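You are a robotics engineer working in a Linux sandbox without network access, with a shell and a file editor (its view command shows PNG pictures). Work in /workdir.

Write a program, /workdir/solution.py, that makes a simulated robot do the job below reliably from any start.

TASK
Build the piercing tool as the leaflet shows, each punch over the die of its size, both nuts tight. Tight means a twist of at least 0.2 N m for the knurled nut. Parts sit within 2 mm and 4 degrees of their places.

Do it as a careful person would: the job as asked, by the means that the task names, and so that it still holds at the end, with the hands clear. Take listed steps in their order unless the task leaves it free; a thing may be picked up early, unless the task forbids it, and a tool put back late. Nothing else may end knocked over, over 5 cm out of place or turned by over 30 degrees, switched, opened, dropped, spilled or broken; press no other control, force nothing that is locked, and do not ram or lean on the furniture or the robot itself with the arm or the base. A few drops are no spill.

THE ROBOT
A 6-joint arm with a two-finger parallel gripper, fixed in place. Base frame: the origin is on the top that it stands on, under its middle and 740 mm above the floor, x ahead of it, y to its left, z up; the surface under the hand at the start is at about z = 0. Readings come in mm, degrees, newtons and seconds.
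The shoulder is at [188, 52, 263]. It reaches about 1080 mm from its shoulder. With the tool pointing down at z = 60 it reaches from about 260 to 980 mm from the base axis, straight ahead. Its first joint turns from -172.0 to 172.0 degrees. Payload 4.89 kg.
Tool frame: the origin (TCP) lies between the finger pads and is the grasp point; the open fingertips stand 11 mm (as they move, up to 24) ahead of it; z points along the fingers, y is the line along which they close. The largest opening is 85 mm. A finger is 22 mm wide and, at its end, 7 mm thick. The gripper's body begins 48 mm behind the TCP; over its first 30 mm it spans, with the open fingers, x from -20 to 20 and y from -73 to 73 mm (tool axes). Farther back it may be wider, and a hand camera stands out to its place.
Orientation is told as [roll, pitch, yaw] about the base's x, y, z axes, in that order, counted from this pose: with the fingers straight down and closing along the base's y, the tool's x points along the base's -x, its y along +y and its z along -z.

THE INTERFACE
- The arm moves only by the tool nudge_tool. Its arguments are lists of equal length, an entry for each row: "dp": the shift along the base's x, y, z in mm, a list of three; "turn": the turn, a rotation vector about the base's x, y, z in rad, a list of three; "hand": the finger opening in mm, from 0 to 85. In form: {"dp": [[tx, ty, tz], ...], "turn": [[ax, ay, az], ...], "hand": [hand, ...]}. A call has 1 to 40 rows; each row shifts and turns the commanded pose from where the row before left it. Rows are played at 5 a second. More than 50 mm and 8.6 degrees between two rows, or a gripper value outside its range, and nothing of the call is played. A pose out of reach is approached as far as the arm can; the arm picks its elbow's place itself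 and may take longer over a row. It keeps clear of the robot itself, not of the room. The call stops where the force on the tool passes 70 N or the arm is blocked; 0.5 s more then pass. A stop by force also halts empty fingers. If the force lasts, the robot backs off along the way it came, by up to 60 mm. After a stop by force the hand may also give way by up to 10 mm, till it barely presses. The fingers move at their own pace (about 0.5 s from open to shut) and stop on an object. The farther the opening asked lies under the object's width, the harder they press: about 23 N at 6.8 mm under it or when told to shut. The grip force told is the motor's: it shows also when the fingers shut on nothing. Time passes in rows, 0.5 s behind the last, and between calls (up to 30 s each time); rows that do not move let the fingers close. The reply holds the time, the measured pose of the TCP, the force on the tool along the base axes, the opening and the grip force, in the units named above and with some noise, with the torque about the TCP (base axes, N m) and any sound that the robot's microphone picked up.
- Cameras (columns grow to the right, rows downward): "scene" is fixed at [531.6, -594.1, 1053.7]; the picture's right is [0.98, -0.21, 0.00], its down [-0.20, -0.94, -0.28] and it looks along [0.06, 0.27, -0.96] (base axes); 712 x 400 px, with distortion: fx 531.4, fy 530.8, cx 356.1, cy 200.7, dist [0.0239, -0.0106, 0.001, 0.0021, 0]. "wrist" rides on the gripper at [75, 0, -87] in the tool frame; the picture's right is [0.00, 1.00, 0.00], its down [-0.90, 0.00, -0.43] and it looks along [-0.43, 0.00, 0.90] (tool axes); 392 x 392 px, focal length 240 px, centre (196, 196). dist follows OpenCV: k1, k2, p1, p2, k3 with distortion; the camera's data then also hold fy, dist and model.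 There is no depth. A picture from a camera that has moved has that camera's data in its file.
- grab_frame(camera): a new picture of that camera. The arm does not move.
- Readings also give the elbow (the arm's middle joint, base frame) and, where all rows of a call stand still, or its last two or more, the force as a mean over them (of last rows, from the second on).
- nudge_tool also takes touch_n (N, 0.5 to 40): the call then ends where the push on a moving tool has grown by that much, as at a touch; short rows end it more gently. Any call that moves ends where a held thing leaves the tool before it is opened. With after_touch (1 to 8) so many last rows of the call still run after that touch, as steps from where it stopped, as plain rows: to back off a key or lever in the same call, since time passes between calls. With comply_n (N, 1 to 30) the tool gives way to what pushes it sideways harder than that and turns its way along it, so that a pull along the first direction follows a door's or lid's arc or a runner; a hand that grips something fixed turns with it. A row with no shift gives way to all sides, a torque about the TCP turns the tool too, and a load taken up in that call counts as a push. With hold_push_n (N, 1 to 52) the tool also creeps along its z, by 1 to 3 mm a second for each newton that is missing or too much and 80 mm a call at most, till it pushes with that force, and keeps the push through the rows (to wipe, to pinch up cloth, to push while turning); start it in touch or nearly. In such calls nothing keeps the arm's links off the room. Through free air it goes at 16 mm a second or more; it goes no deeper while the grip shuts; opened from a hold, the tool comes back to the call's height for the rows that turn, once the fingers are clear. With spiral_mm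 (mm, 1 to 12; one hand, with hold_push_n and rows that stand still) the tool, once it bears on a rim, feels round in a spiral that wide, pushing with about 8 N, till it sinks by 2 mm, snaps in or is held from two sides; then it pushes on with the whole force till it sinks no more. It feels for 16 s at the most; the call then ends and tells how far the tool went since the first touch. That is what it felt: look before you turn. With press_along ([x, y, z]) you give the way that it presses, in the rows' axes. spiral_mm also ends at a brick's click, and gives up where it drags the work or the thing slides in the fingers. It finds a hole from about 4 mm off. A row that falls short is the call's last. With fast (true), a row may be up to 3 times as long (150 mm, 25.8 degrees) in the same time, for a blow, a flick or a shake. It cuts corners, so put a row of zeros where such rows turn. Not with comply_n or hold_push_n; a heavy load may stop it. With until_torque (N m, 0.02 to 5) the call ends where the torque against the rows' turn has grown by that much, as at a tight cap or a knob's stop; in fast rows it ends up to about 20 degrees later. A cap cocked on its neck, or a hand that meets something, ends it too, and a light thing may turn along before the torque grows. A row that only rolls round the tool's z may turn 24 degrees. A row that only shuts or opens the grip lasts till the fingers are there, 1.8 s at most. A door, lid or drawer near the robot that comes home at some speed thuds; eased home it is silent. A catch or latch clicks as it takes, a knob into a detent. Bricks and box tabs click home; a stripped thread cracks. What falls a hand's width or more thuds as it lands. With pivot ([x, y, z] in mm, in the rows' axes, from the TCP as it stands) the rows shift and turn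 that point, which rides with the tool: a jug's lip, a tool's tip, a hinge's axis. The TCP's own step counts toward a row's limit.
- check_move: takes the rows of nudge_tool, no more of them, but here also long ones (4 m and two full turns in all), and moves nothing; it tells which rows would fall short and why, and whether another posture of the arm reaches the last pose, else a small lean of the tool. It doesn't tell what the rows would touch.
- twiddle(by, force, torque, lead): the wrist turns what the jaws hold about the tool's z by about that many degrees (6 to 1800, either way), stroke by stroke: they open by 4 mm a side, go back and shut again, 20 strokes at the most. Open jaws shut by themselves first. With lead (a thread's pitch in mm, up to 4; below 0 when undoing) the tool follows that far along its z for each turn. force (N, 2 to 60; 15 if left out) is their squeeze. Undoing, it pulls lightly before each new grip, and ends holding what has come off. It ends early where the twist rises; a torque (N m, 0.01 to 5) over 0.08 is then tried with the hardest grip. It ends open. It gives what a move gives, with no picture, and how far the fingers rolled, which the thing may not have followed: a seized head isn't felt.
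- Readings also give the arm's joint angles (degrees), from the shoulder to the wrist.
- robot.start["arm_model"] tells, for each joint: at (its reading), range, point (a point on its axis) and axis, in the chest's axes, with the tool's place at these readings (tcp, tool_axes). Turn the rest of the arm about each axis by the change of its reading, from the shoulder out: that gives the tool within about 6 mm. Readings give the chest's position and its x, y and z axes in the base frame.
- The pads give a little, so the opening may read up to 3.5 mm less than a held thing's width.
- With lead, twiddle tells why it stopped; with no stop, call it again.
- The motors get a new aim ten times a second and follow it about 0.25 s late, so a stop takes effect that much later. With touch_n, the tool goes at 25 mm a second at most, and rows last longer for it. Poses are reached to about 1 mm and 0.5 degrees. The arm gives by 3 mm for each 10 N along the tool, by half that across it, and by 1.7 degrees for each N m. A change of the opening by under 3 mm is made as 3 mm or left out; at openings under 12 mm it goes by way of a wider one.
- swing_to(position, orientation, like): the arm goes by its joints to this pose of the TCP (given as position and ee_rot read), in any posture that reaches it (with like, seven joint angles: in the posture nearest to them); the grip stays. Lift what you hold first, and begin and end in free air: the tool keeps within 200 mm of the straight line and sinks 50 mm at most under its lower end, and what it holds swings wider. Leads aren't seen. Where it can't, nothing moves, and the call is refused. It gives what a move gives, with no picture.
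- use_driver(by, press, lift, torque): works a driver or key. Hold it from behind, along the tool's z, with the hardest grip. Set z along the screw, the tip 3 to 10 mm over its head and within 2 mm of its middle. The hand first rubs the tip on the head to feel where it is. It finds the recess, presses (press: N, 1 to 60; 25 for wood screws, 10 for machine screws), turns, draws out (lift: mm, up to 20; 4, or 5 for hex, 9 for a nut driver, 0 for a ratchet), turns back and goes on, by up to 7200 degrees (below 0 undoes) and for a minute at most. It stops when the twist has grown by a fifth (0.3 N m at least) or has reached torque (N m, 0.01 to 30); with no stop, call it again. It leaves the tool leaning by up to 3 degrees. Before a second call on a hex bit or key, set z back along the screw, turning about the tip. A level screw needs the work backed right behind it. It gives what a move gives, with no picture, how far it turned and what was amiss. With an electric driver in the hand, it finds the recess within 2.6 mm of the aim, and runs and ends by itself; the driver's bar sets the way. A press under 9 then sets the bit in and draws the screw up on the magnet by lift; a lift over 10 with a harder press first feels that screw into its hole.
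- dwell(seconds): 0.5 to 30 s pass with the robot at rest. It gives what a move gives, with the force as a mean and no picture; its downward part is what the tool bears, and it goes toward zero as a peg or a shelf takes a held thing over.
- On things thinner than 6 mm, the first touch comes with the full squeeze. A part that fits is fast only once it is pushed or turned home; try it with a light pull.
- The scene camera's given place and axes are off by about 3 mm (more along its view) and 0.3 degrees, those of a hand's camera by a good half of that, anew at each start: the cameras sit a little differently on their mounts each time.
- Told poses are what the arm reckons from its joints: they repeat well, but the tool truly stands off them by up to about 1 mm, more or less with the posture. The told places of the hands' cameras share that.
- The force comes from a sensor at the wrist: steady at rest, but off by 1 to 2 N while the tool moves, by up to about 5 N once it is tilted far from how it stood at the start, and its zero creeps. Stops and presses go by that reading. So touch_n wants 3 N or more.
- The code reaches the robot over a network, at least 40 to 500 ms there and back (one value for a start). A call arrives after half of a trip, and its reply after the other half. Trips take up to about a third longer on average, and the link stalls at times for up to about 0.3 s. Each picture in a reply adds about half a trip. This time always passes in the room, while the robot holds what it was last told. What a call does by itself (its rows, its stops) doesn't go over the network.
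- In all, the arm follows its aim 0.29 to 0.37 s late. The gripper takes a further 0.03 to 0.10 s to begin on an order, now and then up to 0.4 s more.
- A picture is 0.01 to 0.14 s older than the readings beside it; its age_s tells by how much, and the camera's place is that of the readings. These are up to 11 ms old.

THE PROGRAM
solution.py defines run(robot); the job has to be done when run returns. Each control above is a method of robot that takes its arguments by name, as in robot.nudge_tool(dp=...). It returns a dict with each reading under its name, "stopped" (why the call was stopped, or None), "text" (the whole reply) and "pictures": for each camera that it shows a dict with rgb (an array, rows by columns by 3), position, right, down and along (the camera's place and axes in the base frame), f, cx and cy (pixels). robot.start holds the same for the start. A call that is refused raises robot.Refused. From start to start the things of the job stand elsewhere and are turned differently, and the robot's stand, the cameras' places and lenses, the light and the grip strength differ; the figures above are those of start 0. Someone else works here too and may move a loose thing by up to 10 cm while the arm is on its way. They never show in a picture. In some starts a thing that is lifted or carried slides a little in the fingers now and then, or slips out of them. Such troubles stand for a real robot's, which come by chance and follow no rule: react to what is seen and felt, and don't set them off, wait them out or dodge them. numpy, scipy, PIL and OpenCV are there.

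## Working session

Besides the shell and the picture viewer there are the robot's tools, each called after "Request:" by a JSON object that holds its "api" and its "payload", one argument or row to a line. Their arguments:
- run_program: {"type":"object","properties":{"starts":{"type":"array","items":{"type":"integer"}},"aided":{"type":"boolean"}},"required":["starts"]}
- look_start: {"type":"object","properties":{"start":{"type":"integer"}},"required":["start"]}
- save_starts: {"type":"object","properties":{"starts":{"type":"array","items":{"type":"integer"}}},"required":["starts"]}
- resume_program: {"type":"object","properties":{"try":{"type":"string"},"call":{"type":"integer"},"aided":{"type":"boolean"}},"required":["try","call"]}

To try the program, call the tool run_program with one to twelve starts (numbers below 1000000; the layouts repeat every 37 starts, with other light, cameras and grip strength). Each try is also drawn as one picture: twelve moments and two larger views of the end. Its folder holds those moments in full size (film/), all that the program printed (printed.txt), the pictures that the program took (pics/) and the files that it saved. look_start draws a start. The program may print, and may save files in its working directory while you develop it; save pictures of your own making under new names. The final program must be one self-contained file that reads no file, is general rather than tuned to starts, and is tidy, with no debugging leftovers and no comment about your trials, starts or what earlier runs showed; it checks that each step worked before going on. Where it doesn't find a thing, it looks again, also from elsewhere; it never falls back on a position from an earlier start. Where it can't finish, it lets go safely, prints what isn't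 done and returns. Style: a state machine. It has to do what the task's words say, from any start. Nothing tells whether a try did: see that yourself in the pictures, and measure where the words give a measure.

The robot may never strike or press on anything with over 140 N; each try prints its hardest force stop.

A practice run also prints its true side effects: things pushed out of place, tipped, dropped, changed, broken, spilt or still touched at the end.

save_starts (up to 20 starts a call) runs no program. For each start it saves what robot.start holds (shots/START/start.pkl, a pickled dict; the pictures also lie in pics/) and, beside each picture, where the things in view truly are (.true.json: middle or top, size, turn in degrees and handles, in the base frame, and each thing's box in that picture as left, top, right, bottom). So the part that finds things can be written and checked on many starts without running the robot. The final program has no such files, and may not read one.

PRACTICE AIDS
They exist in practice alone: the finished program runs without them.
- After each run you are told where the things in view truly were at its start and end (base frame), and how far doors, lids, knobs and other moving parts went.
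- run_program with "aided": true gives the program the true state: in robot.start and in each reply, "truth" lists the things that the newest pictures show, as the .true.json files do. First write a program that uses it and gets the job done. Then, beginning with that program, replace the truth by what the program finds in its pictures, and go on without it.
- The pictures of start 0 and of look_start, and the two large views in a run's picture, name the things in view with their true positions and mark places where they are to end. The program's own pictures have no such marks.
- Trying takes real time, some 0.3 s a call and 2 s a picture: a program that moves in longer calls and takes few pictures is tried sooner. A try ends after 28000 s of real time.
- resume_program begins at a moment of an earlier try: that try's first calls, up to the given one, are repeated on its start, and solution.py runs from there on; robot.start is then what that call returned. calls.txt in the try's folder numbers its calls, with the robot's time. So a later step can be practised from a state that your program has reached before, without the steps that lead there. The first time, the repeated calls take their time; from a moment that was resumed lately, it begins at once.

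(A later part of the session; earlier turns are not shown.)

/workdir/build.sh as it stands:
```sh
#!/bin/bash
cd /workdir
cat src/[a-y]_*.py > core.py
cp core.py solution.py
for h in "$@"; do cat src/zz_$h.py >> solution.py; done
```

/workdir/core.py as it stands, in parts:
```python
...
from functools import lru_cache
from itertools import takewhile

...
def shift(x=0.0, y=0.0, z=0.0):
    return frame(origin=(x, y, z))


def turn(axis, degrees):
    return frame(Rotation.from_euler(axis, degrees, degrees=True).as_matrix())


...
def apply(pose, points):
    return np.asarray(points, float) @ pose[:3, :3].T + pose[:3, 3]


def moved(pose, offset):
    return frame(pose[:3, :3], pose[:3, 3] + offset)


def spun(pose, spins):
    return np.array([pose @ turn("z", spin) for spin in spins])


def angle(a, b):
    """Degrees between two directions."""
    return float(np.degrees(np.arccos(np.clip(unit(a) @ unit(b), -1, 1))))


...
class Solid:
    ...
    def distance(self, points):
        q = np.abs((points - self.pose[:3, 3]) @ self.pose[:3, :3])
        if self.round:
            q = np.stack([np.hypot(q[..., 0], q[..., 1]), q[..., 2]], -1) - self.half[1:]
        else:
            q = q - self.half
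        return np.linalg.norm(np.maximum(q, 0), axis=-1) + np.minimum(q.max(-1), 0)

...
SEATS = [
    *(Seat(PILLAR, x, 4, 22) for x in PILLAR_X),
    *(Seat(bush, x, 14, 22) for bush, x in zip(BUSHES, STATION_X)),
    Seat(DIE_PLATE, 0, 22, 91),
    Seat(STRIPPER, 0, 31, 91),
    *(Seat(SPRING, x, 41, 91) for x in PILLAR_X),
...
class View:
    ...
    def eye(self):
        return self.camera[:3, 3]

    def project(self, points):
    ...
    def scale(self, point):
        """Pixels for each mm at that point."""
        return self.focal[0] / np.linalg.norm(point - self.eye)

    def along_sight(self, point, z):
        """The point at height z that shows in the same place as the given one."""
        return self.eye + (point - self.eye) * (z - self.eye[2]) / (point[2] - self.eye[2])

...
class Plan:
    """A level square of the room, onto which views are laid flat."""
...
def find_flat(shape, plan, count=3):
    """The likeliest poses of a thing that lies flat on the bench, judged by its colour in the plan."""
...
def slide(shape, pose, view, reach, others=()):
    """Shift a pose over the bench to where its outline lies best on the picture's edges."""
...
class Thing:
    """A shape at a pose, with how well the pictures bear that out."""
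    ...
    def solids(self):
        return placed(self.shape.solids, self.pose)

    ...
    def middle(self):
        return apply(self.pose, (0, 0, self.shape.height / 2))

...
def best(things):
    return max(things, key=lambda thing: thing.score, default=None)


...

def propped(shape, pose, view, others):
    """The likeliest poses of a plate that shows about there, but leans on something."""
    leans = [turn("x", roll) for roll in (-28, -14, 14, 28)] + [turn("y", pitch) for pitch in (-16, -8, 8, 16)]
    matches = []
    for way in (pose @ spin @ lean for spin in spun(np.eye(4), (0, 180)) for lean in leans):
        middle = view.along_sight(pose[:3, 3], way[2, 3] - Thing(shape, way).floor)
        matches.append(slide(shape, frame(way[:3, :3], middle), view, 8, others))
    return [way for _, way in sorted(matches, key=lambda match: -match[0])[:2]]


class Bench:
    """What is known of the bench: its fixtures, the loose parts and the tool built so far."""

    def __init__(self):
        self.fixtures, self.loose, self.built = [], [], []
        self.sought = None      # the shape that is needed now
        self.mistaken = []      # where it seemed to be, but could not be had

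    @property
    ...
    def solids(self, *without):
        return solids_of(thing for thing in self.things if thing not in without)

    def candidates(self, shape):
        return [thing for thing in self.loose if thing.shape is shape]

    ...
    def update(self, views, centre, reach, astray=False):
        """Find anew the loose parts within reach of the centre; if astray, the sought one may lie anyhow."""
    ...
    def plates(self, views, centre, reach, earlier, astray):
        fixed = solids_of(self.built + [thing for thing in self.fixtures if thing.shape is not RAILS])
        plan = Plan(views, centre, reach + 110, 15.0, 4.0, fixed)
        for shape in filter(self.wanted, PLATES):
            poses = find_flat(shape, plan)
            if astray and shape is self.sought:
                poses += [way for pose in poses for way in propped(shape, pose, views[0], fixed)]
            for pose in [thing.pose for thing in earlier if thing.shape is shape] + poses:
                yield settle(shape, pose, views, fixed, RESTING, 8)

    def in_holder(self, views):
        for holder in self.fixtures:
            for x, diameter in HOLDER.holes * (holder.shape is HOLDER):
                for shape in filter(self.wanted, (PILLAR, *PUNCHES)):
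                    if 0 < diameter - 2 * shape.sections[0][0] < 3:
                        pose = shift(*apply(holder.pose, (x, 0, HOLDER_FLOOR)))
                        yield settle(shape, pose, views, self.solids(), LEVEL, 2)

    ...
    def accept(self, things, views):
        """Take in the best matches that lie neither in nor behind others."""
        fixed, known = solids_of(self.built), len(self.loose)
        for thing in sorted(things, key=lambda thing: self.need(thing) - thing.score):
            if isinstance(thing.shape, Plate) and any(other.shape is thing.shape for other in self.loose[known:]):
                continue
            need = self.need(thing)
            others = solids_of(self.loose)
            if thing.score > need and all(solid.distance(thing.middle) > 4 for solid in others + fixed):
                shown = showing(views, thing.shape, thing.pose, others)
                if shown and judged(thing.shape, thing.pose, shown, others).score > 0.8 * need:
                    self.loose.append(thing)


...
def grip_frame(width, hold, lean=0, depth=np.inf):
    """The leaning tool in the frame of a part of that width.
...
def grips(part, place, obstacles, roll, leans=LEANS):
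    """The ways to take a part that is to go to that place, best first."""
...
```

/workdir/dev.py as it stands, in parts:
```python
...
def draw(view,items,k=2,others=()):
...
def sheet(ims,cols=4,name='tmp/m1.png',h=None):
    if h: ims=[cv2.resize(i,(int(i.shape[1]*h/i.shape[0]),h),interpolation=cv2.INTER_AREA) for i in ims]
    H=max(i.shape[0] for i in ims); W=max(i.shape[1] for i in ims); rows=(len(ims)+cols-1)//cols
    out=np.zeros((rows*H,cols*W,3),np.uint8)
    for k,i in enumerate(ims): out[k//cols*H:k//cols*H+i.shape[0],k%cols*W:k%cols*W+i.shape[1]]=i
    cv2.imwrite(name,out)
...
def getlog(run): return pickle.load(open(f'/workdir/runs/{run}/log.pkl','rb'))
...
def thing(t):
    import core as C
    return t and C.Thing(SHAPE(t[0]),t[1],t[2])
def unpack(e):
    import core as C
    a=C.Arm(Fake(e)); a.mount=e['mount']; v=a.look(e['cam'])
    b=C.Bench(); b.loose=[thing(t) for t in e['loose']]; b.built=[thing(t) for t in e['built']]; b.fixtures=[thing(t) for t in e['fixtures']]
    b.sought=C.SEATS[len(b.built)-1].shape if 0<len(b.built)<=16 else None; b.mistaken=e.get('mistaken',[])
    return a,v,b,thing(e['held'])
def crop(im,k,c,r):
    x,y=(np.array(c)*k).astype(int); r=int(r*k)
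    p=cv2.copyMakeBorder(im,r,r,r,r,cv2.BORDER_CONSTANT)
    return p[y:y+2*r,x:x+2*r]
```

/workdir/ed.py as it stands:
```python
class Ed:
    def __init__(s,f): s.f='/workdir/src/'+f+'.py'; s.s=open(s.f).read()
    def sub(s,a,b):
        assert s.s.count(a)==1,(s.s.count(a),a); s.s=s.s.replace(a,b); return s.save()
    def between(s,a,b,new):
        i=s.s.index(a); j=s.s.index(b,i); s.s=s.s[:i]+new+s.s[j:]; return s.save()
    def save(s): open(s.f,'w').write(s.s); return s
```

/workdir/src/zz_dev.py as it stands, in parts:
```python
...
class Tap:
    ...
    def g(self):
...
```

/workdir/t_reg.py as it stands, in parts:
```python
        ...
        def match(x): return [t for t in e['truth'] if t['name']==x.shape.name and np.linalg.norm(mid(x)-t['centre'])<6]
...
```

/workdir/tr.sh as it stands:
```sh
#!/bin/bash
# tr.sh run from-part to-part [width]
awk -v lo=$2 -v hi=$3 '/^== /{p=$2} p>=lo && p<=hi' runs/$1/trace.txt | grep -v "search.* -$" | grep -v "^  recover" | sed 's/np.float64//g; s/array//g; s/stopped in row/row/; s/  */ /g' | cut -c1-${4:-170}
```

Request:
{"api": "run_program", "payload": {
  "starts": [5,16,42,53],
  "aided": true
}}

```text
start 5: the program ran to its end; ended at 729 s after 376 calls; force stops 0; side effects: none; picture: runs/053_start5/film.png
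truly, at the start (base frame, mm): guide pillar middle [750.0, -240.0, 48.0], turned 0.0 degrees; guide pillar middle [795.0, -240.0, 48.0], turned 0.0 degrees; small die bush middle [629.0, -254.0, 9.0], turned -70.0 degrees; medium die bush middle [728.0, -395.0, 9.0], turned -5.0 degrees; large die bush middle [970.0, -479.0, 9.0], turned 79.0 degrees; die plate middle [268.0, -338.0, 15.0], turned 4.0 degrees; stripper plate middle [270.0, -446.0, 15.0], turned 0.0 degrees; die spring middle [848.0, -154.0, 15.0], turned -101.0 degrees; die spring middle [969.0, -315.0, 15.0], turned 125.0 degrees; punch plate middle [444.0, -216.0, 19.0], turned -166.0 degrees; small punch middle [885.0, -240.0, 31.0], turned 0.0 degrees; medium punch middle [1030.0, -383.0, 27.0], turned -16.0 degrees; large punch middle [735.0, -301.0, 27.0], turned -166.0 degrees; backing plate middle [594.0, -467.0, 5.0], turned 42.0 degrees; knurled nut middle [950.0, -376.0, 9.0], turned 48.0 degrees; knurled nut middle [772.0, -505.0, 9.0], turned 172.0 degrees
truly, at the end (base frame, mm): guide pillar middle [478.0, -329.0, 48.0], turned -34.0 degrees; guide pillar middle [622.0, -330.0, 48.0], turned -12.0 degrees; die plate middle [550.0, -330.0, 27.0], turned 0.0 degrees; stripper plate middle [550.0, -329.0, 36.0], turned 0.0 degrees; punch plate middle [551.0, -329.0, 90.0], turned 0.0 degrees; backing plate middle [550.0, -328.0, 94.0], turned 0.0 degrees; knurled nut middle [597.0, -329.0, 114.0], turned 31.0 degrees; knurled nut middle [505.0, -329.0, 114.0], turned 170.0 degrees; piercing tool leaflet middle [451.0, -24.0, 133.0], turned 9.0 degrees; tool bolster middle [550.0, -330.0, 11.0], turned 0.0 degrees
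approach: the large die bush is out of reach
aim: stopped in row 6: the held thing left the tool; the commanded pose is now the measured one
The piercing tool is built and both nuts are tight.

start 16: the program ran to its end; ended at 621 s after 414 calls; force stops 0; side effects: none; picture: runs/053_start16/film.png
truly, at the start (base frame, mm): guide pillar middle [750.0, -240.0, 48.0], turned 0.0 degrees; guide pillar middle [795.0, -240.0, 48.0], turned 0.0 degrees; small die bush middle [871.0, -315.0, 9.0], turned -97.0 degrees; medium die bush middle [1062.0, -221.0, 9.0], turned 2.0 degrees; large die bush middle [990.0, -143.0, 9.0], turned -22.0 degrees; die plate middle [268.0, -313.0, 15.0], turned 0.0 degrees; stripper plate middle [270.0, -446.0, 15.0], turned 0.0 degrees; die spring middle [577.0, -250.0, 15.0], turned 103.0 degrees; die spring middle [879.0, -431.0, 15.0], turned 29.0 degrees; punch plate middle [270.0, -224.0, 29.0], turned 0.0 degrees; small punch middle [885.0, -240.0, 31.0], turned 0.0 degrees; medium punch middle [721.0, -417.0, 27.0], turned 132.0 degrees; large punch middle [683.0, -468.0, 27.0], turned -100.0 degrees; backing plate middle [270.0, -372.0, 15.0], turned 0.0 degrees; knurled nut middle [861.0, -166.0, 9.0], turned -40.0 degrees; knurled nut middle [925.0, -303.0, 9.0], turned 89.0 degrees
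truly, at the end (base frame, mm): guide pillar middle [622.0, -330.0, 48.0], turned -14.0 degrees; guide pillar middle [478.0, -330.0, 48.0], turned -32.0 degrees; die plate middle [550.0, -330.0, 27.0], turned 0.0 degrees; stripper plate middle [550.0, -330.0, 36.0], turned 0.0 degrees; punch plate middle [549.0, -330.0, 90.0], turned 0.0 degrees; backing plate middle [549.0, -331.0, 94.0], turned 0.0 degrees; knurled nut middle [503.0, -330.0, 114.0], turned -72.0 degrees; knurled nut middle [595.0, -331.0, 114.0], turned 73.0 degrees; piercing tool leaflet middle [546.0, -12.0, 133.0], turned -2.0 degrees; tool bolster middle [550.0, -330.0, 11.0], turned 0.0 degrees
approach: the medium die bush is out of reach
insert: the medium die bush does not go home
insert: the medium die bush does not go home
The piercing tool is built and both nuts are tight.

start 42: the program ran to its end; ended at 860 s after 582 calls; force stops 0; side effects: none; picture: runs/053_start42/film.png
truly, at the start (base frame, mm): guide pillar middle [750.0, -240.0, 48.0], turned 0.0 degrees; guide pillar middle [795.0, -240.0, 48.0], turned 0.0 degrees; small die bush middle [629.0, -254.0, 9.0], turned -70.0 degrees; medium die bush middle [728.0, -395.0, 9.0], turned -5.0 degrees; large die bush middle [970.0, -479.0, 9.0], turned 79.0 degrees; die plate middle [268.0, -338.0, 15.0], turned 4.0 degrees; stripper plate middle [270.0, -446.0, 15.0], turned 0.0 degrees; die spring middle [848.0, -154.0, 15.0], turned -101.0 degrees; die spring middle [969.0, -315.0, 15.0], turned 125.0 degrees; punch plate middle [444.0, -216.0, 19.0], turned -166.0 degrees; small punch middle [885.0, -240.0, 31.0], turned 0.0 degrees; medium punch middle [1030.0, -383.0, 27.0], turned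 -16.0 degrees; large punch middle [735.0, -301.0, 27.0], turned -166.0 degrees; backing plate middle [594.0, -467.0, 5.0], turned 42.0 degrees; knurled nut middle [950.0, -376.0, 9.0], turned 48.0 degrees; knurled nut middle [772.0, -505.0, 9.0], turned 172.0 degrees
truly, at the end (base frame, mm): guide pillar middle [478.0, -330.0, 48.0], turned -30.0 degrees; guide pillar middle [622.0, -330.0, 48.0], turned -15.0 degrees; die plate middle [550.0, -330.0, 27.0], turned 0.0 degrees; stripper plate middle [550.0, -329.0, 36.0], turned 0.0 degrees; die spring middle [477.0, -330.0, 56.0], turned -132.0 degrees; die spring middle [622.0, -331.0, 56.0], turned 109.0 degrees; punch plate middle [526.0, -338.0, 60.0], turned 55.0 degrees; small punch middle [885.0, -240.0, 31.0], turned 0.0 degrees; medium punch middle [1030.0, -383.0, 27.0], turned -16.0 degrees; large punch middle [735.0, -301.0, 27.0], turned -166.0 degrees; backing plate middle [594.0, -467.0, 5.0], turned 42.0 degrees; knurled nut middle [950.0, -376.0, 9.0], turned 48.0 degrees; knurled nut middle [772.0, -505.0, 9.0], turned 172.0 degrees; piercing tool leaflet middle [451.0, -25.0, 133.0], turned 9.0 degrees; tool bolster middle [550.0, -330.0, 11.0], turned 0.0 degrees
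approach: the large die bush is out of reach
aim: stopped in row 27: the held thing left the tool; the commanded pose is now the measured one
search: the punch plate is not to be seen
search: the punch plate is not to be seen
search: the punch plate is not to be seen
search: the punch plate is not to be seen
search: the punch plate is not to be seen
Not done: punch plate, small punch, medium punch, large punch, backing plate, knurled nut, knurled nut, tightening the nuts

start 53: the program ran to its end; ended at 657 s after 447 calls; force stops 0; side effects: none; picture: runs/053_start53/film.png
truly, at the start (base frame, mm): guide pillar middle [750.0, -240.0, 48.0], turned 0.0 degrees; guide pillar middle [795.0, -240.0, 48.0], turned 0.0 degrees; small die bush middle [871.0, -315.0, 9.0], turned -97.0 degrees; medium die bush middle [1062.0, -221.0, 9.0], turned 2.0 degrees; large die bush middle [990.0, -143.0, 9.0], turned -22.0 degrees; die plate middle [268.0, -313.0, 15.0], turned 0.0 degrees; stripper plate middle [270.0, -446.0, 15.0], turned 0.0 degrees; die spring middle [577.0, -250.0, 15.0], turned 103.0 degrees; die spring middle [879.0, -431.0, 15.0], turned 29.0 degrees; punch plate middle [270.0, -224.0, 29.0], turned 0.0 degrees; small punch middle [885.0, -240.0, 31.0], turned 0.0 degrees; medium punch middle [721.0, -417.0, 27.0], turned 132.0 degrees; large punch middle [683.0, -468.0, 27.0], turned -100.0 degrees; backing plate middle [270.0, -372.0, 15.0], turned 0.0 degrees; knurled nut middle [861.0, -166.0, 9.0], turned -40.0 degrees; knurled nut middle [925.0, -303.0, 9.0], turned 89.0 degrees
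truly, at the end (base frame, mm): guide pillar middle [478.0, -330.0, 48.0], turned -33.0 degrees; guide pillar middle [622.0, -330.0, 48.0], turned -11.0 degrees; die plate middle [550.0, -330.0, 27.0], turned 0.0 degrees; stripper plate middle [550.0, -330.0, 36.0], turned 0.0 degrees; die spring middle [477.0, -331.0, 56.0], turned 93.0 degrees; die spring middle [623.0, -330.0, 56.0], turned 29.0 degrees; punch plate middle [550.0, -331.0, 90.0], turned 0.0 degrees; large punch middle [574.0, -331.0, 63.0], turned -100.0 degrees; backing plate middle [549.0, -331.0, 94.0], turned 0.0 degrees; knurled nut middle [504.0, -331.0, 114.0], turned -72.0 degrees; knurled nut middle [595.0, -330.0, 114.0], turned 71.0 degrees; piercing tool leaflet middle [549.0, -12.0, 133.0], turned -3.0 degrees; tool bolster middle [550.0, -330.0, 11.0], turned 0.0 degrees
approach: the medium die bush is out of reach
aim: stopped in row 5: the held thing left the tool; the commanded pose is now the measured one
aim: stopped in row 4: the held thing left the tool; the commanded pose is now the measured one
sight: the die plate is not as it was
insert: stopped in row 4: the held thing left the tool; the commanded pose is now the measured one
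check: the stripper plate is not in its seat
approach: the stripper plate is out of reach
drag: stopped in row 1: the held thing left the tool; the commanded pose is now the measured one
aim: stopped in row 5: the held thing left the tool; the commanded pose is now the measured one
The piercing tool is built and both nuts are tight.
```

View /workdir/runs/053_start42/film.png

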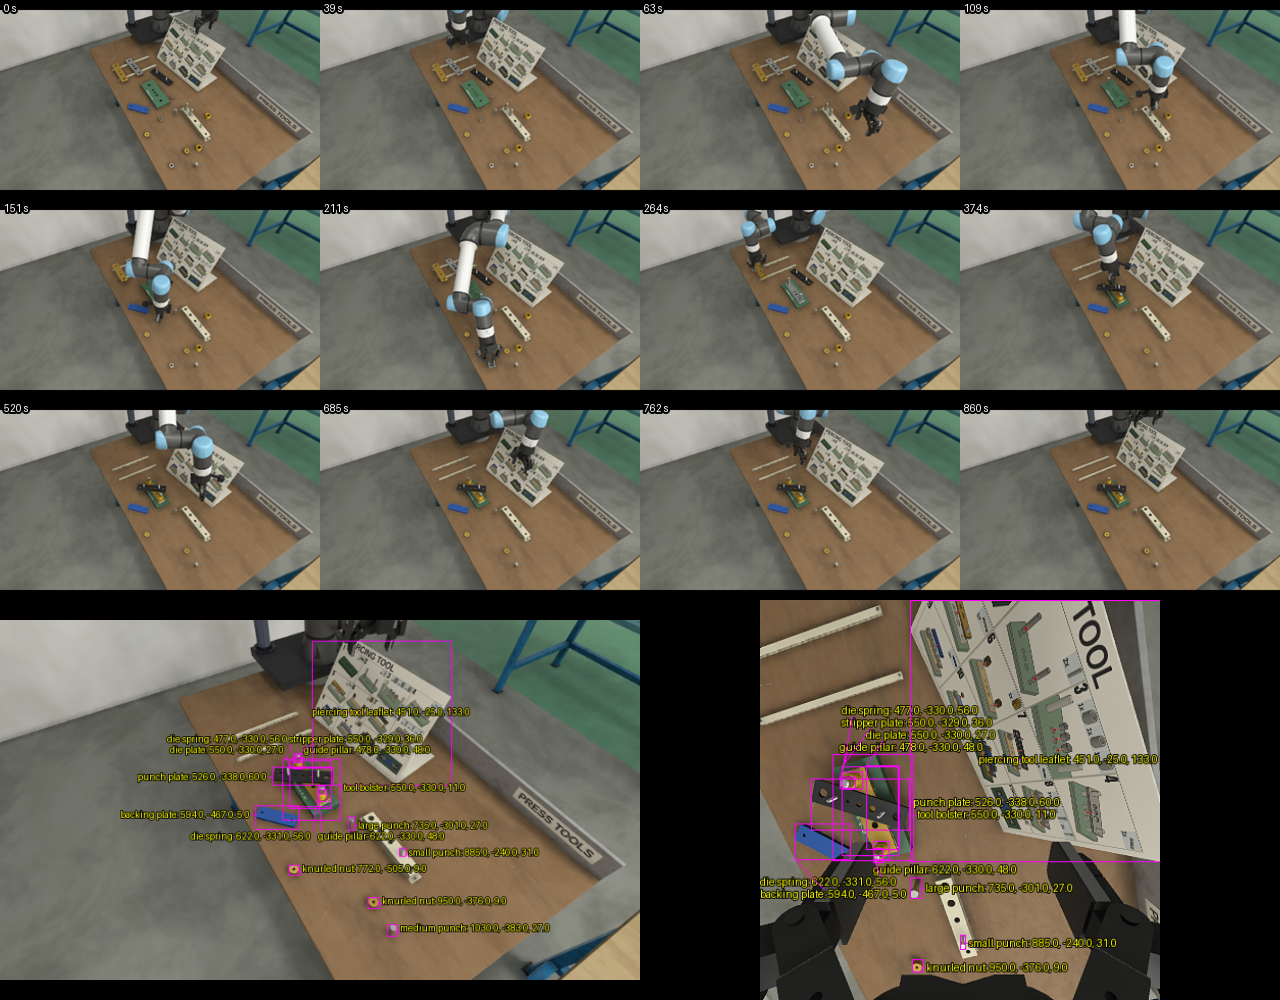

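```bash
cd /workdir && ./tr.sh 053_start42 10 10 200 | grep -v 'check would' | head -16; ./tr.sh 053_start5 5 5 200 | grep -v 'check would'; grep -A3 tidy runs/053_start5/trace.txt | cut -c1-200; ./tr.sh 053_start16 4 4 200 | grep -v 'check would'; cat t_ly5.py
```

```text
== 10 punch plate #226 t=337.4
 sight #228-229 [ 444.1 -216. 0.9] 0.69 err [0.2 0.2 0.9] tilt 0.5/0 lean 0 cost 1.3
 #234 nudge [] pos [531.1, -346.8, 141.2] F [0.4, 0.0, -0.3] o 32.4 g 0.1 | row 27: the held thing left the tool 
 !! aim #232-234 t=354.2: row 27: the held thing left the tool; the commanded pose is now the m 
 !! search #307-310 t=423.9: the punch plate is not to be seen [plate 0.00 [ 550.7 -329.4 70.8]]
 !! search #374-377 t=529.0: the punch plate is not to be seen [plate 0.00 [ 550.7 -329.4 70.8]]
 !! search #439-442 t=636.7: the punch plate is not to be seen [plate 0.00 [ 550.7 -329.4 70.8]]
 !! search #504-507 t=741.9: the punch plate is not to be seen [plate 0.00 [ 550.7 -329.4 70.8]]
 !! search #568-571 t=834.7: the punch plate is not to be seen [plate 0.00 [ 550.7 -329.4 70.8]]
 #574 nudge [6] pos [580.2, 21.3, 255.8] F [1.6, 0.6, 0.2] o 85.2 g 0.1 | 
 #576 nudge [10] pos [443.5, 22.5, 254.7] F [2.1, 0.4, 0.1] o 2.9 g 39.1 | 
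 tidy #571-581 ('tidy', ([ 466.6, -119.7]), [])
 give_up #571-582 
real 1037 cpu 81 sim 860.0
== 5 large die bush #129 t=221.3
 !! approach #129-129 t=221.3: the large die bush is out of reach 
 search #131-134 [(([ 970.6, -479.2, 8.5]), (0.79), 'err [ 0.6 -0.2 -0.5] tilt 0.0/0')]
 #137 nudge [6] pos [442.9, 22.0, 254.9] F [1.3, -0.1, -0.1] o 85.0 g 0.2 | 
 #139 nudge [10] pos [580.8, 22.3, 255.2] F [1.3, 1.4, -0.6] o 2.7 g 39.3 | 
 make_way #134-144 ('approach', ([ 601.9, -120.1]), [])
 sight #146-147 [ 971.1 -479.7 0. ] 0.66 err [ 1.1 -0.7 -0.5] tilt 0.0/0 lean 38 cost 8.5
 aim #150-153 held 0.60 d [-0.1 0.1 -0.1] 0.0 err [ 0.5 -0.8 -0.1] tilt 0.2/0 | [bolster 0.63 [ 550.4 -329.5 -0. ]]
 #156 nudge [7] pos [568.2, -326.8, 49.5] F [2.2, -0.5, -0.2] o 19.9 g 44.1 | row 14: touch 
 insert #153-156 short 0.0
 check #159-160 [bush 0.74 [ 574.6 -330.2 14. ]] [bolster 0.61 [ 550.5 -330. -0. ]] err [ 0.6 -0.2 -0.5] tilt 0.0/0
  tidy #365-375 ('tidy', array([ 464.9, -120.3]), [])
  tidy #375-375 ('finish', array([ 464.9, -120.3]), [])
  finish #375-376 
real 993 cpu 49 sim 729.1
== 4 medium die bush #127 t=155.2
 !! approach #127-127 t=155.2: the medium die bush is out of reach 
 search #129-132 [(([1063.5, -221.3, 8.5]), (0.75), 'err [ 1.5 -0.3 -0.5] tilt 0.0/0')]
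 #135 nudge [6] pos [551.3, 29.6, 255.5] F [-0.4, 1.3, 1.1] o 84.9 g 0.0 | 
 #137 nudge [10] pos [670.5, 30.2, 254.8] F [-2.1, 2.8, 1.0] o 2.7 g 20.7 | 
 make_way #132-142 ('approach', ([ 664.7, -113.9]), [])
 sight #144-145 [1065.4 -221.7 -0. ] 0.59 err [ 3.4 -0.7 -0.5] tilt 0.0/0 lean 38 cost 12.0
 aim #148-151 held 0.60 d [-0.2 -0. -0.3] 0.0 err [ 2.7 -1.4 -0.9] tilt 0.1/1 | [bolster 0.65 [ 550.6 -330.7 0.1]]
 #154 nudge [7] pos [542.3, -327.4, 56.4] F [-1.3, 0.5, 2.7] o 16.8 g 25.1 | row 7: touch 
 #156 nudge [7] pos [543.8, -327.7, 54.3] F [1.2, -1.0, 0.4] o 16.8 g 25.4 | row 9: touch 
 #158 nudge [7] pos [540.6, -325.8, 56.9] F [-1.1, -0.2, 2.7] o 16.8 g 25.0 | row 6: touch 
 #160 nudge [7] pos [542.7, -325.9, 56.5] F [-1.4, 0.6, 2.7] o 16.8 g 24.6 | row 8: touch 
 #162 nudge [7] pos [541.4, -327.5, 56.6] F [-1.5, 0.9, 2.2] o 16.8 g 24.5 | row 8: touch 
 !! insert #151-162 t=226.5: the medium die bush does not go home 
 aim #164-167 held 0.57 d [-0.1 0.1 -0.4] 0.4 err [ 3.4 -1.8 -0.4] tilt 0.4/4 | [bolster 0.65 [ 550.9 -330.3 0.2]]
 #170 nudge [11] pos [542.9, -326.6, 55.4] F [-1.5, 0.0, 2.9] o 16.8 g 25.0 | row 10: touch 
 #172 nudge [7] pos [543.0, -326.5, 55.3] F [-2.6, 0.0, 2.7] o 16.8 g 24.7 | row 8: touch 
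 #174 nudge [7] pos [541.3, -326.4, 55.7] F [-0.8, 0.2, 3.3] o 16.8 g 24.8 | row 7: touch 
 #176 nudge [7] pos [541.3, -325.3, 55.5] F [-1.7, -0.4, 2.4] o 16.8 g 24.8 | row 8: touch 
 #178 nudge [7] pos [542.4, -327.0, 55.3] F [-0.9, 0.0, 3.0] o 16.8 g 24.7 | row 8: touch 
 !! insert #167-178 t=250.8: the medium die bush does not go home 
 aim #180-183 held 0.46 d [-0.1 0. -0.1] 0.1 err [ 2.5 -1.8 -0.4] tilt 0.3/9 | [bolster 0.67 [ 550.5 -330.9 0.2]]
 aim #183-183 
 #189 nudge [4] pos [543.2, -476.9, 34.9] F [-1.8, 0.2, 3.2] o 16.8 g 24.5 | row 20: touch 
 stage #183-192 
 sight #194-195 [ 547.5 -478.9 -0. ] 0.61 err [ 1.5 -0.9 -0.5] tilt 0.0/0 lean 0 cost 2.3
 aim #198-201 held 0.69 d [ 0. 0. -0.1] 0.0 err [ 1.1 -0.5 -0.1] tilt 0.5/1 | [bolster 0.63 [ 550.6 -330.3 0.2]]
 #204 nudge [7] pos [548.4, -330.1, 47.1] F [0.0, -0.1, 1.3] o 16.8 g 25.2 | row 14: touch 
 insert #201-204 short -0.0
 check #207-208 [bush 0.68 [ 549.1 -330.4 14.2]] [bolster 0.75 [ 551. -330.4 0.2]] err [ 1.1 -0.4 -0.3] tilt 0.1/0
# usage: t_ly5.py run:n ... -> all matches of the sought part near its true place, with the crop
from dev import *; import core as C, sys
np.set_printoptions(precision=2,suppress=True,linewidth=200)
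ims=[]
for a in sys.argv[1:]:
    run,n=a.split(':'); e=[e for e in getlog(run) if e['n']==int(n)][0]
    arm,v,b,h=unpack(e); sh=b.sought
    T=[t for t in e['truth'] if t['name']==sh.name]; t0=max(T,key=lambda t:t['tilt']); c=np.array(t0['centre'],float)
    cen=thing(e['part']).middle if e['tag']=='sight' else c
    seen=[]; acc=b.accept
    def spy(things,views): seen.extend(things); acc(things,views)
    b.accept=spy; b.update([v],cen,60,True)
    print(a,e['tag'],t0['centre'],t0['tilt'],'accepted',[(t.shape.name,t.middle,round(t.score,2)) for t in b.loose if np.linalg.norm(t.middle-c)<50])
    near=sorted([t for t in seen if np.linalg.norm(t.middle-c)<30],key=lambda t:-t.score)[:3]; known=C.solids_of(t for t in b.things if np.linalg.norm(t.middle-c)>30)
    for t in near: print('   ',t.shape.name,t.middle,t.pose[:3,2],round(t.score,2),np.round(C.agreement(t.shape,t.pose,v,known),2),np.round(C.likeness(t.shape,t.pose,v,known),2),C.stands_out(t,v,v.bare(known)).round(2))
    r=60*v.scale(c); k=int(np.clip(200/r,2,8))
    st=cv2.resize((np.dstack([v.colour(sh.finish)]*3)*255).astype(np.uint8),None,fx=k,fy=k)
    ims+=[cv2.resize(crop(i,k,v.project(c),r),(390,390)) for i in (draw(v,[(t.shape,t.pose) for t in near[:1]],k),st)]
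sheet(ims,4)
```

```bash
cd /workdir && cat src/zz_drop.py; cat src/zz_resume.py; cat mkres.py; grep -n "def unpack" -A22 dev.py; grep -n "def draw" -A12 dev.py; grep -n "def sheet" -A8 dev.py; grep -n "def getlog" -A4 dev.py; grep -h -B0 -A1 -E "^== (6|7|10|14) " runs/0{3,4}*/trace.txt | grep -c "=="; grep -l "plate is not to be seen" runs/*/printed.txt
```

```text
# test harness: lets go of the part now and then while it is carried, to exercise the recovery
import random
DROP_P = {True: 0.15, False: 0.35}
_carry = Job.carry
def carry(self, places, offsets):
    tap = self.arm.robot; key = len(self.bench.built)
    if 'rng' not in tap.__dict__: tap.rng = random.Random(int(sum(tap.start['position']) * 10) + int(tap.start['pictures']['scene']['rgb'].sum())); tap.done = set()
    first = key not in tap.done; tap.done.add(key)
    if not (first and tap.tag == 'aim' and tap.rng.random() < DROP_P[isinstance(self.held.shape, Plate)]):
        return _carry(self, places, offsets)
    arm = self.arm; play = arm.play
    def dropping(shifts, turns=None, rest=0, **k):
        del arm.play
        n = tap.rng.randint(1, max(min(len(shifts) - 4, 10), 1)); hand = arm.hand
        hands = [float(hand)] * n + [self.held.shape.width + 4.0] * 2
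        rows = [[float(v) for v in r] for r in (list(shifts) + [[0, 0, 0]] * 2)[:n + 2]]; tr = [[float(v) for v in r] for r in (list(turns) + [[0, 0, 0]] * 2)[:n + 2]]
        arm.reading = tap.nudge_tool(dp=rows[-40:], turn=tr[-40:], hand=hands[-40:])
        arm.play([], rest=3)
        tap.say(f"  DROP {self.held.shape.name} row {n}/{len(shifts)} at {apply(inverse(self.bolster.pose), self.carried.middle)}")
        return 'the held thing left the tool (test)'
    arm.play = dropping
    try: _carry(self, places, offsets)
    finally: arm.__dict__.pop('play', None)
Job.carry = carry
_recover = Job.recover
def recover(self):
    tap = self.arm.robot
    if self.setbacks >= 11 and not self.held and self.resume in (self.approach, self.check) and self.seat.shape in (*BUSHES, *PUNCHES, NUT):
        tap.say('  SKIP', self.seat.shape.name); print('SKIP', self.seat.shape.name)
        self.withdraw(120)
        self.bench.built.append(Thing(self.seat.shape, self.seat_pose)); self.spots = []
        return self.next_part
    return _recover(self)
Job.recover = recover

import json
def restore(robot):
    cfg = min(json.load(open('/workdir/tmp/resume.json')), key=lambda c: np.linalg.norm(np.subtract(c['pos'], robot.start['position'])))
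    e = [e for e in pickle.load(open(f"/workdir/runs/{cfg['run']}/log.pkl", 'rb')) if e['n'] <= cfg['n']][-1]
    SH = {s.name: s for s in PLATES + TURNED + [BOLSTER, HOLDER, RAILS, LEAFLET, UNKNOWN]}
    T = lambda t: t and Thing(SH[t[0]], t[1], t[2])
    tap = Tap(robot); tap.n = cfg['n']; tap.start = tap.last = robot.start if 'position' in robot.start else e['state']
    job = tap.job = Job(tap); b = job.bench
    b.loose, b.built, b.fixtures = ([T(t) for t in e[k]] for k in ('loose', 'built', 'fixtures'))
    job.arm.mount, job.held, job.place = e['mount'], T(e['held']), e['place']
    class Fake:
        def __init__(s, x): s.start, s.x = x['state'], x
        def grab_frame(s, camera): return {'pictures': {camera: s.x['pic']}}
    V = []
    for x in pickle.load(open(f"/workdir/runs/{cfg['run']}/log.pkl", 'rb')):
        if x['tag'] in ('calibrate', 'survey'): a = Arm(Fake(x)); a.mount = e['mount']; V.append(a.look().silhouette())
    if V: b.fixtures[0] = settle(LEAFLET, b.fixtures[0].pose, V, (), LEVEL, 12)
    job.arm.hand = job.held.shape.width - 12 if job.held else job.arm.opening
    job.resume = job.approach if len(b.built) <= 16 else job.tighten; b.sought = job.seat.shape if len(b.built) <= 16 else None; job.slack_nuts = [t for t in b.built if t.shape is NUT] * 2
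    if cfg.get('at'): job.last_seen[job.seat.shape] = np.array(cfg['at'], float)
    if cfg.get('parts'):
        goal = len(b.built) + cfg['parts']; nxt = job.next_part
        def next_part(): return None if len(b.built) >= goal else nxt()
        job.next_part = next_part
    return tap, job, cfg
def finish_dev(tap):
    pickle.dump(tap.log, open('log.pkl', 'wb')); pickle.dump(tap.moves, open('moves.pkl', 'wb'))
def run(robot):
    tap, job, cfg = restore(robot)
    job.find_bolster = getattr(job, cfg['state'])
    try: job.run()
    except Exception: traceback.print_exc(); tap.say(traceback.format_exc())
    finish_dev(tap)
# usage: mkres.py run:n:state[:parts[:x,y]] ...   (n must be a move call)
import sys, json, pickle
out=[]
for a in sys.argv[1:]:
    run,n,state,*rest=a.split(':'); M=pickle.load(open(f'runs/{run}/moves.pkl','rb'))
    m=[m for m in M if m['n']<=int(n)][-1]
    out.append(dict(run=run,n=m['n'],state=state,pos=list(map(float,m['position'])),parts=int(rest[0]) if rest else 0,at=[*map(float,rest[1].split(',')),10] if len(rest)>1 else None))
    print(run,m['n'])
json.dump(out,open('tmp/resume.json','w'))
87:def unpack(e):
88-    import core as C
89-    a=C.Arm(Fake(e)); a.mount=e['mount']; v=a.look(e['cam'])
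90-    b=C.Bench(); b.loose=[thing(t) for t in e['loose']]; b.built=[thing(t) for t in e['built']]; b.fixtures=[thing(t) for t in e['fixtures']]
91-    b.sought=C.SEATS[len(b.built)-1].shape if 0<len(b.built)<=16 else None; b.mistaken=e.get('mistaken',[])
92-    return a,v,b,thing(e['held'])
93-def crop(im,k,c,r):
94-    x,y=(np.array(c)*k).astype(int); r=int(r*k)
95-    p=cv2.copyMakeBorder(im,r,r,r,r,cv2.BORDER_CONSTANT)
96-    return p[y:y+2*r,x:x+2*r]
38:def draw(view,items,k=2,others=()):
39-    import core as C
40-    im=cv2.resize(view.rgb[...,::-1].astype(np.uint8),None,fx=k,fy=k,interpolation=cv2.INTER_CUBIC)
41-    for it in items:
42-        shape,pose=it[:2]
43-        P,T,_=C.outline(shape,pose,view,others)
44-        uv=(view.project(C.apply(pose,P))+0.5)*k-0.5
45-        for u in uv: cv2.circle(im,(int(round(u[0])),int(round(u[1]))),0 if k<3 else 1,(0,0,255),-1)
46-        if len(it)>2 and len(uv): cv2.putText(im,it[2],(int(uv[:,0].max())+2,int(uv[:,1].mean())),0,0.45,(255,255,0),1)
47-    return im
48-def sheet(ims,cols=4,name='tmp/m1.png',h=None):
49-    if h: ims=[cv2.resize(i,(int(i.shape[1]*h/i.shape[0]),h),interpolation=cv2.INTER_AREA) for i in ims]
50-    H=max(i.shape[0] for i in ims); W=max(i.shape[1] for i in ims); rows=(len(ims)+cols-1)//cols
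48:def sheet(ims,cols=4,name='tmp/m1.png',h=None):
49-    if h: ims=[cv2.resize(i,(int(i.shape[1]*h/i.shape[0]),h),interpolation=cv2.INTER_AREA) for i in ims]
50-    H=max(i.shape[0] for i in ims); W=max(i.shape[1] for i in ims); rows=(len(ims)+cols-1)//cols
51-    out=np.zeros((rows*H,cols*W,3),np.uint8)
52-    for k,i in enumerate(ims): out[k//cols*H:k//cols*H+i.shape[0],k%cols*W:k%cols*W+i.shape[1]]=i
53-    cv2.imwrite(name,out)
54-class Fake:
55-    Refused=KeyError
56-    def __init__(s,e): s.start=e['state']; s.e=e
61:def getlog(run): return pickle.load(open(f'/workdir/runs/{run}/log.pkl','rb'))
62-def compare(things,T):
63-    import core as C
64-    out=[]; used=set()
65-    for t in T:
262
runs/022_start17/printed.txt
runs/022_start50/printed.txt
runs/029_start7/printed.txt
runs/053_start42/printed.txt
```

```bash
cd /workdir && cat > tmp/e3.py <<'E'
from ed import Ed
Ed('c_bench').between('def propped(','class Bench:','''def propped(shape, pose, view, others, levels):
    """The likeliest poses of a plate that shows about there, level or leaning, with its foot on one of the levels."""
    leans = [turn("x", roll) for roll in (-28, -14, 0, 14, 28)] + [turn("y", pitch) for pitch in (-16, -8, 8, 16)]
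    seen, matches = Thing(shape, pose).middle, []
    for way, level in product([pose @ lean for lean in leans], levels):
        plate = Thing(shape, way)
        way = moved(way, view.along_sight(seen, level + plate.middle[2] - plate.floor) - plate.middle)
        matches += [slide(shape, either, view, 8, others) for either in spun(way, (0, 180))]
    return [way for _, way in sorted(matches, key=lambda match: -match[0])[:3]]


''').sub('''                poses += [way for pose in poses for way in propped(shape, pose, views[0], fixed)]
''','''                poses += [way for pose in poses for way in propped(shape, pose, views[0], fixed, [0])]
                poses += self.on_tool(views[0], centre, reach, fixed)
''').sub('''    def in_holder(self''','''    def on_tool(self, view, centre, reach, fixed):
        """Poses in which the sought plate may lie on the tool, or lean on it."""
        bolster, shape = self.built[0], self.sought
        if bolster.solids[0].distance(centre) > reach:
            return []
        top = max(thing.ceiling for thing in self.built)
        spots = [pose for z in (0.4 * top, 0.9 * top)
                 for pose in find_flat(shape, Plan([view], bolster.middle, 220, z, 4.0), 1)]
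        return [way for pose in spots for way in propped(shape, pose, view, fixed, np.linspace(0, top, 8))]

    def in_holder(self''').sub('''            if thing.score > need and all(solid.distance(thing.middle) > 4 for solid in others + fixed):
''','''            apart_by = min(4, thing.shape.height / 4)
            if thing.score > need and all(solid.distance(thing.middle) > apart_by for solid in others + fixed):
''')
Ed('a_head').sub('from itertools import takewhile','from itertools import product, takewhile')
E
./py tmp/e3.py && ./build.sh dev quick && cat > t_pl.py <<'E'
# usage: t_pl.py run:lo:hi ... -> the sought plate as found in each search/sight picture, against the truth
from dev import *; import core as C, sys, time
np.set_printoptions(precision=1,suppress=True,linewidth=200)
ims=[]
for a in sys.argv[1:]:
    run,lo,hi=a.split(':'); L=[e for e in getlog(run) if int(lo)<=e['n']<=int(hi) and e['tag'] in ('search','sight') and e['cam']=='wrist']
    for e in L:
        arm,v,b,h=unpack(e); sh=b.sought
        T=[t for t in e['truth'] or [] if t['name']==sh.name]
        if not T or sh not in C.PLATES: continue
        c=np.array(T[0]['centre'],float); b.loose=[t for t in b.loose if t.shape is not sh]
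        if not (np.abs(v.project(c)/v.size-0.5)<0.45).all(): continue
        seen=[]; acc=b.accept
        def spy(things,views): seen.extend(things); acc(things,views)
        b.accept=spy; t0=time.time(); b.update([v],c*(1,1,0)+10*C.UP,140,True); dt=time.time()-t0
        got=b.candidates(sh); best=got[0] if got else C.best(t for t in seen if t.shape is sh)
        s=f"{run[-8:]}:{e['n']} {sh.name} {c} yaw {T[0]['yaw']} tilt {T[0]['tilt']} t{dt:.1f} "
        if best:
            H=C.STUD_TOP if sh is C.PUNCH_PLATE else sh.height
            s+=f"{'OK' if got else '--'} {best.score:.2f} err {C.apply(best.pose,(0,0,H/2))-c} yaw {np.degrees(np.arctan2(best.pose[1,0],best.pose[0,0])):.0f} tilt {C.angle(best.pose[:3,2],C.UP):.0f}"
            if got:
                seat=C.SEATS[len(b.built)-1]; g=C.grips(best,b.built[0].pose@C.shift(seat.x,0,seat.z),b.solids(best),0); s+=f" grips {len(g)} {[round(x.cost,1) for x in g[:1]]}"
        print(s,flush=True)
        r=130*v.scale(c); ims.append(cv2.resize(crop(draw(v,[(sh,best.pose)] if best else [],2),2,v.project(c),r),(320,320)))
if ims: sheet(ims[::len(ims)//16+1],4)
E
for r in 022_start17 022_start50 029_start7; do grep -n "DROP.*plate\|plate is not to be seen" runs/$r/trace.txt | head -4 | cut -c1-150; done; timeout 500 ./py t_pl.py 053_start42:235:275
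```

```text
54:  DROP stripper plate row 11/13 at [ -0.8 -60.7 115.7]
94:  !! search #288-291 t=442.5: the stripper plate is not to be seen 
127:  !! search #362-365 t=545.9: the stripper plate is not to be seen 
99:  DROP punch plate row 10/12 at [  0.4 -60.  115.3]
129:  !! search #394-400 t=607.1: the punch plate is not to be seen 
158:  !! search #475-480 t=755.3: the punch plate is not to be seen 
187:  !! search #555-558 t=874.1: the punch plate is not to be seen 
104:  DROP punch plate row 22/34 at [ -0.1  -2.1 120.7]
133:  !! search #399-402 t=610.2: the punch plate is not to be seen [plate 0.00 [ 500.2 -279.5   70.8]]
156:  !! search #466-470 t=731.4: the punch plate is not to be seen [plate 0.00 [ 500.2 -279.5   70.8]]
180:  !! search #533-536 t=826.9: the punch plate is not to be seen [plate 0.00 [ 500.2 -279.5   70.8]]
_start42:241 punch plate [ 526. -338.   60.] yaw 55.0 tilt 0 t2.6 OK 0.79 err [0.8 1.  0.7] yaw 55 tilt 0 grips 0 []
_start42:244 punch plate [ 526. -338.   60.] yaw 55.0 tilt 0 t2.4 OK 0.66 err [1.6 0.5 0.5] yaw 55 tilt 2 grips 2 [np.float64(12.6)]
_start42:247 punch plate [ 526. -338.   60.] yaw 55.0 tilt 0 t2.4 OK 0.73 err [0.9 1.1 1.2] yaw 55 tilt 0 grips 0 []
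_start42:250 punch plate [ 526. -338.   60.] yaw 55.0 tilt 0 t1.4 OK 0.81 err [0.6 1.2 0.6] yaw 55 tilt 1 grips 0 []
_start42:253 punch plate [ 526. -338.   60.] yaw 55.0 tilt 0 t2.3 OK 0.77 err [1.1 0.5 1. ] yaw 56 tilt 1 grips 0 []
_start42:256 punch plate [ 526. -338.   60.] yaw 55.0 tilt 0 t2.3 OK 0.88 err [0.8 1.1 0.8] yaw 55 tilt 1 grips 0 []
_start42:259 punch plate [ 526. -338.   60.] yaw 55.0 tilt 0 t2.2 OK 0.66 err [2.3 0.  1.9] yaw 55 tilt 3 grips 28 [np.float64(10.0)]
_start42:271 punch plate [ 526. -338.   60.] yaw 55.0 tilt 0 t0.2 
```

```bash
cd /workdir && ./py - <<'E'
from ed import Ed
Ed('e_grips').sub('''        return [(spin @ grip_frame(shape.width, hold, lean), rank)
                for rank, hold in enumerate(shape.holds) for spin in spun(np.eye(4), (0, 180))]
''','''        spots = [(0, hold, rank) for rank, hold in enumerate(shape.holds)]
        spots += [(x, shape.holds[0], 12 + abs(x) / 3) for x in (-12, 12, -24, 24) if abs(lean) < 25]
        return [(spin @ grip_frame(shape.width, hold, lean), cost)
                for x, hold, cost in spots for spin in spun(shift(x), (0, 180))]
''')
E
./build.sh dev quick; timeout 550 ./py t_pl.py 053_start42:235:251 022_start17:215:245 022_start50:320:345 029_start7:325:350
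```

```text
_start42:241 punch plate [ 526. -338.   60.] yaw 55.0 tilt 0 t2.6 OK 0.79 err [0.8 1.  0.7] yaw 55 tilt 0 grips 16 [np.float64(17.7)]
_start42:244 punch plate [ 526. -338.   60.] yaw 55.0 tilt 0 t2.4 OK 0.66 err [1.6 0.5 0.5] yaw 55 tilt 2 grips 18 [np.float64(12.6)]
_start42:247 punch plate [ 526. -338.   60.] yaw 55.0 tilt 0 t2.3 OK 0.73 err [0.9 1.1 1.2] yaw 55 tilt 0 grips 16 [np.float64(17.6)]
_start42:250 punch plate [ 526. -338.   60.] yaw 55.0 tilt 0 t1.3 OK 0.81 err [0.6 1.2 0.6] yaw 55 tilt 1 grips 16 [np.float64(17.7)]
_start17:216 stripper plate [ 556. -405.    5.] yaw -2.0 tilt 0 t2.5 OK 0.95 err [ 1.1  0.1 -0.1] yaw -2 tilt 0 grips 0 []
_start17:221 stripper plate [ 556. -405.    5.] yaw -2.0 tilt 0 t2.2 OK 0.93 err [ 1.1  0.  -0.6] yaw -2 tilt 1 grips 0 []
_start17:226 stripper plate [ 556. -405.    5.] yaw -2.0 tilt 0 t2.3 OK 0.91 err [0.8 0.3 0.1] yaw -2 tilt 0 grips 0 []
_start17:231 stripper plate [ 556. -405.    5.] yaw -2.0 tilt 0 t2.6 OK 0.98 err [0.5 0.1 0.3] yaw -2 tilt 1 grips 0 []
_start17:236 stripper plate [ 556. -405.    5.] yaw -2.0 tilt 0 t2.2 OK 0.91 err [ 0.9  0.  -0.1] yaw -2 tilt 1 grips 0 []
_start17:241 stripper plate [ 556. -405.    5.] yaw -2.0 tilt 0 t1.8 OK 0.93 err [ 1.1  0.3 -0. ] yaw -2 tilt 1 grips 0 []
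_start50:324 punch plate [ 650. -181.   13.] yaw 136.0 tilt 125 t2.5 OK 0.51 err [-14.3 -15.2  19.4] yaw -44 tilt 47 grips 0 []
_start50:327 punch plate [ 650. -181.   13.] yaw 136.0 tilt 125 t1.7 -- 0.33 err [-3.4  3.9 30.4] yaw 138 tilt 17
_start50:330 punch plate [ 650. -181.   13.] yaw 136.0 tilt 125 t1.2 -- 0.32 err [-0.4 -1.5 15.2] yaw 135 tilt 13
_start50:333 punch plate [ 650. -181.   13.] yaw 136.0 tilt 125 t2.4 OK 0.65 err [-14.3 -15.5  17.3] yaw 136 tilt 45 grips 0 []
_start50:336 punch plate [ 650. -181.   13.] yaw 136.0 tilt 125 t2.1 -- 0.28 err [-0.9 -1.4 19.6] yaw 134 tilt 10
_start50:341 punch plate [ 650. -181.   13.] yaw 136.0 tilt 125 t2.3 OK 0.58 err [-14.9 -15.3  18.1] yaw 136 tilt 46 grips 0 []
_start50:344 punch plate [ 650. -181.   13.] yaw 136.0 tilt 125 t2.0 -- 0.32 err [-8.8  4.  18.7] yaw -43 tilt 8
9_start7:340 punch plate [ 500. -269.   60.] yaw 66.0 tilt 0 t2.1 OK 0.79 err [-0.4  0.1  0.2] yaw 65 tilt 1 grips 8 [np.float64(2.2)]
9_start7:343 punch plate [ 500. -269.   60.] yaw 66.0 tilt 0 t2.0 OK 0.64 err [ 0.6  0.6 -0.5] yaw 65 tilt 1 grips 13 [np.float64(2.7)]
9_start7:346 punch plate [ 500. -269.   60.] yaw 66.0 tilt 0 t1.8 OK 0.74 err [-0.6  0.3  1. ] yaw 65 tilt 1 grips 8 [np.float64(2.5)]
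9_start7:349 punch plate [ 500. -269.   60.] yaw 66.0 tilt 0 t1.1 OK 0.76 err [ 0.4  0.1 -0.3] yaw 65 tilt 1 grips 8 [np.float64(3.6)]
```

```bash
cd /workdir && sed -e 's/^DROP_P = .*/DROP_P = {True: 0.6, False: 0.0}/' -e 's/n = tap.rng.randint(1, max(min(len(shifts) - 4, 10), 1))/n = tap.rng.randint(max(len(shifts) - 6, 1), len(shifts))/' -e 's/^_recover = Job.recover/PATIENCE = 14\n_recover = Job.recover/' src/zz_drop.py > src/zz_dropp.py && ./build.sh dev quick dropp && grep -n "randint" solution.py
```

```text
2171:        n = tap.rng.randint(max(len(shifts) - 6, 1), len(shifts)); hand = arm.hand
```

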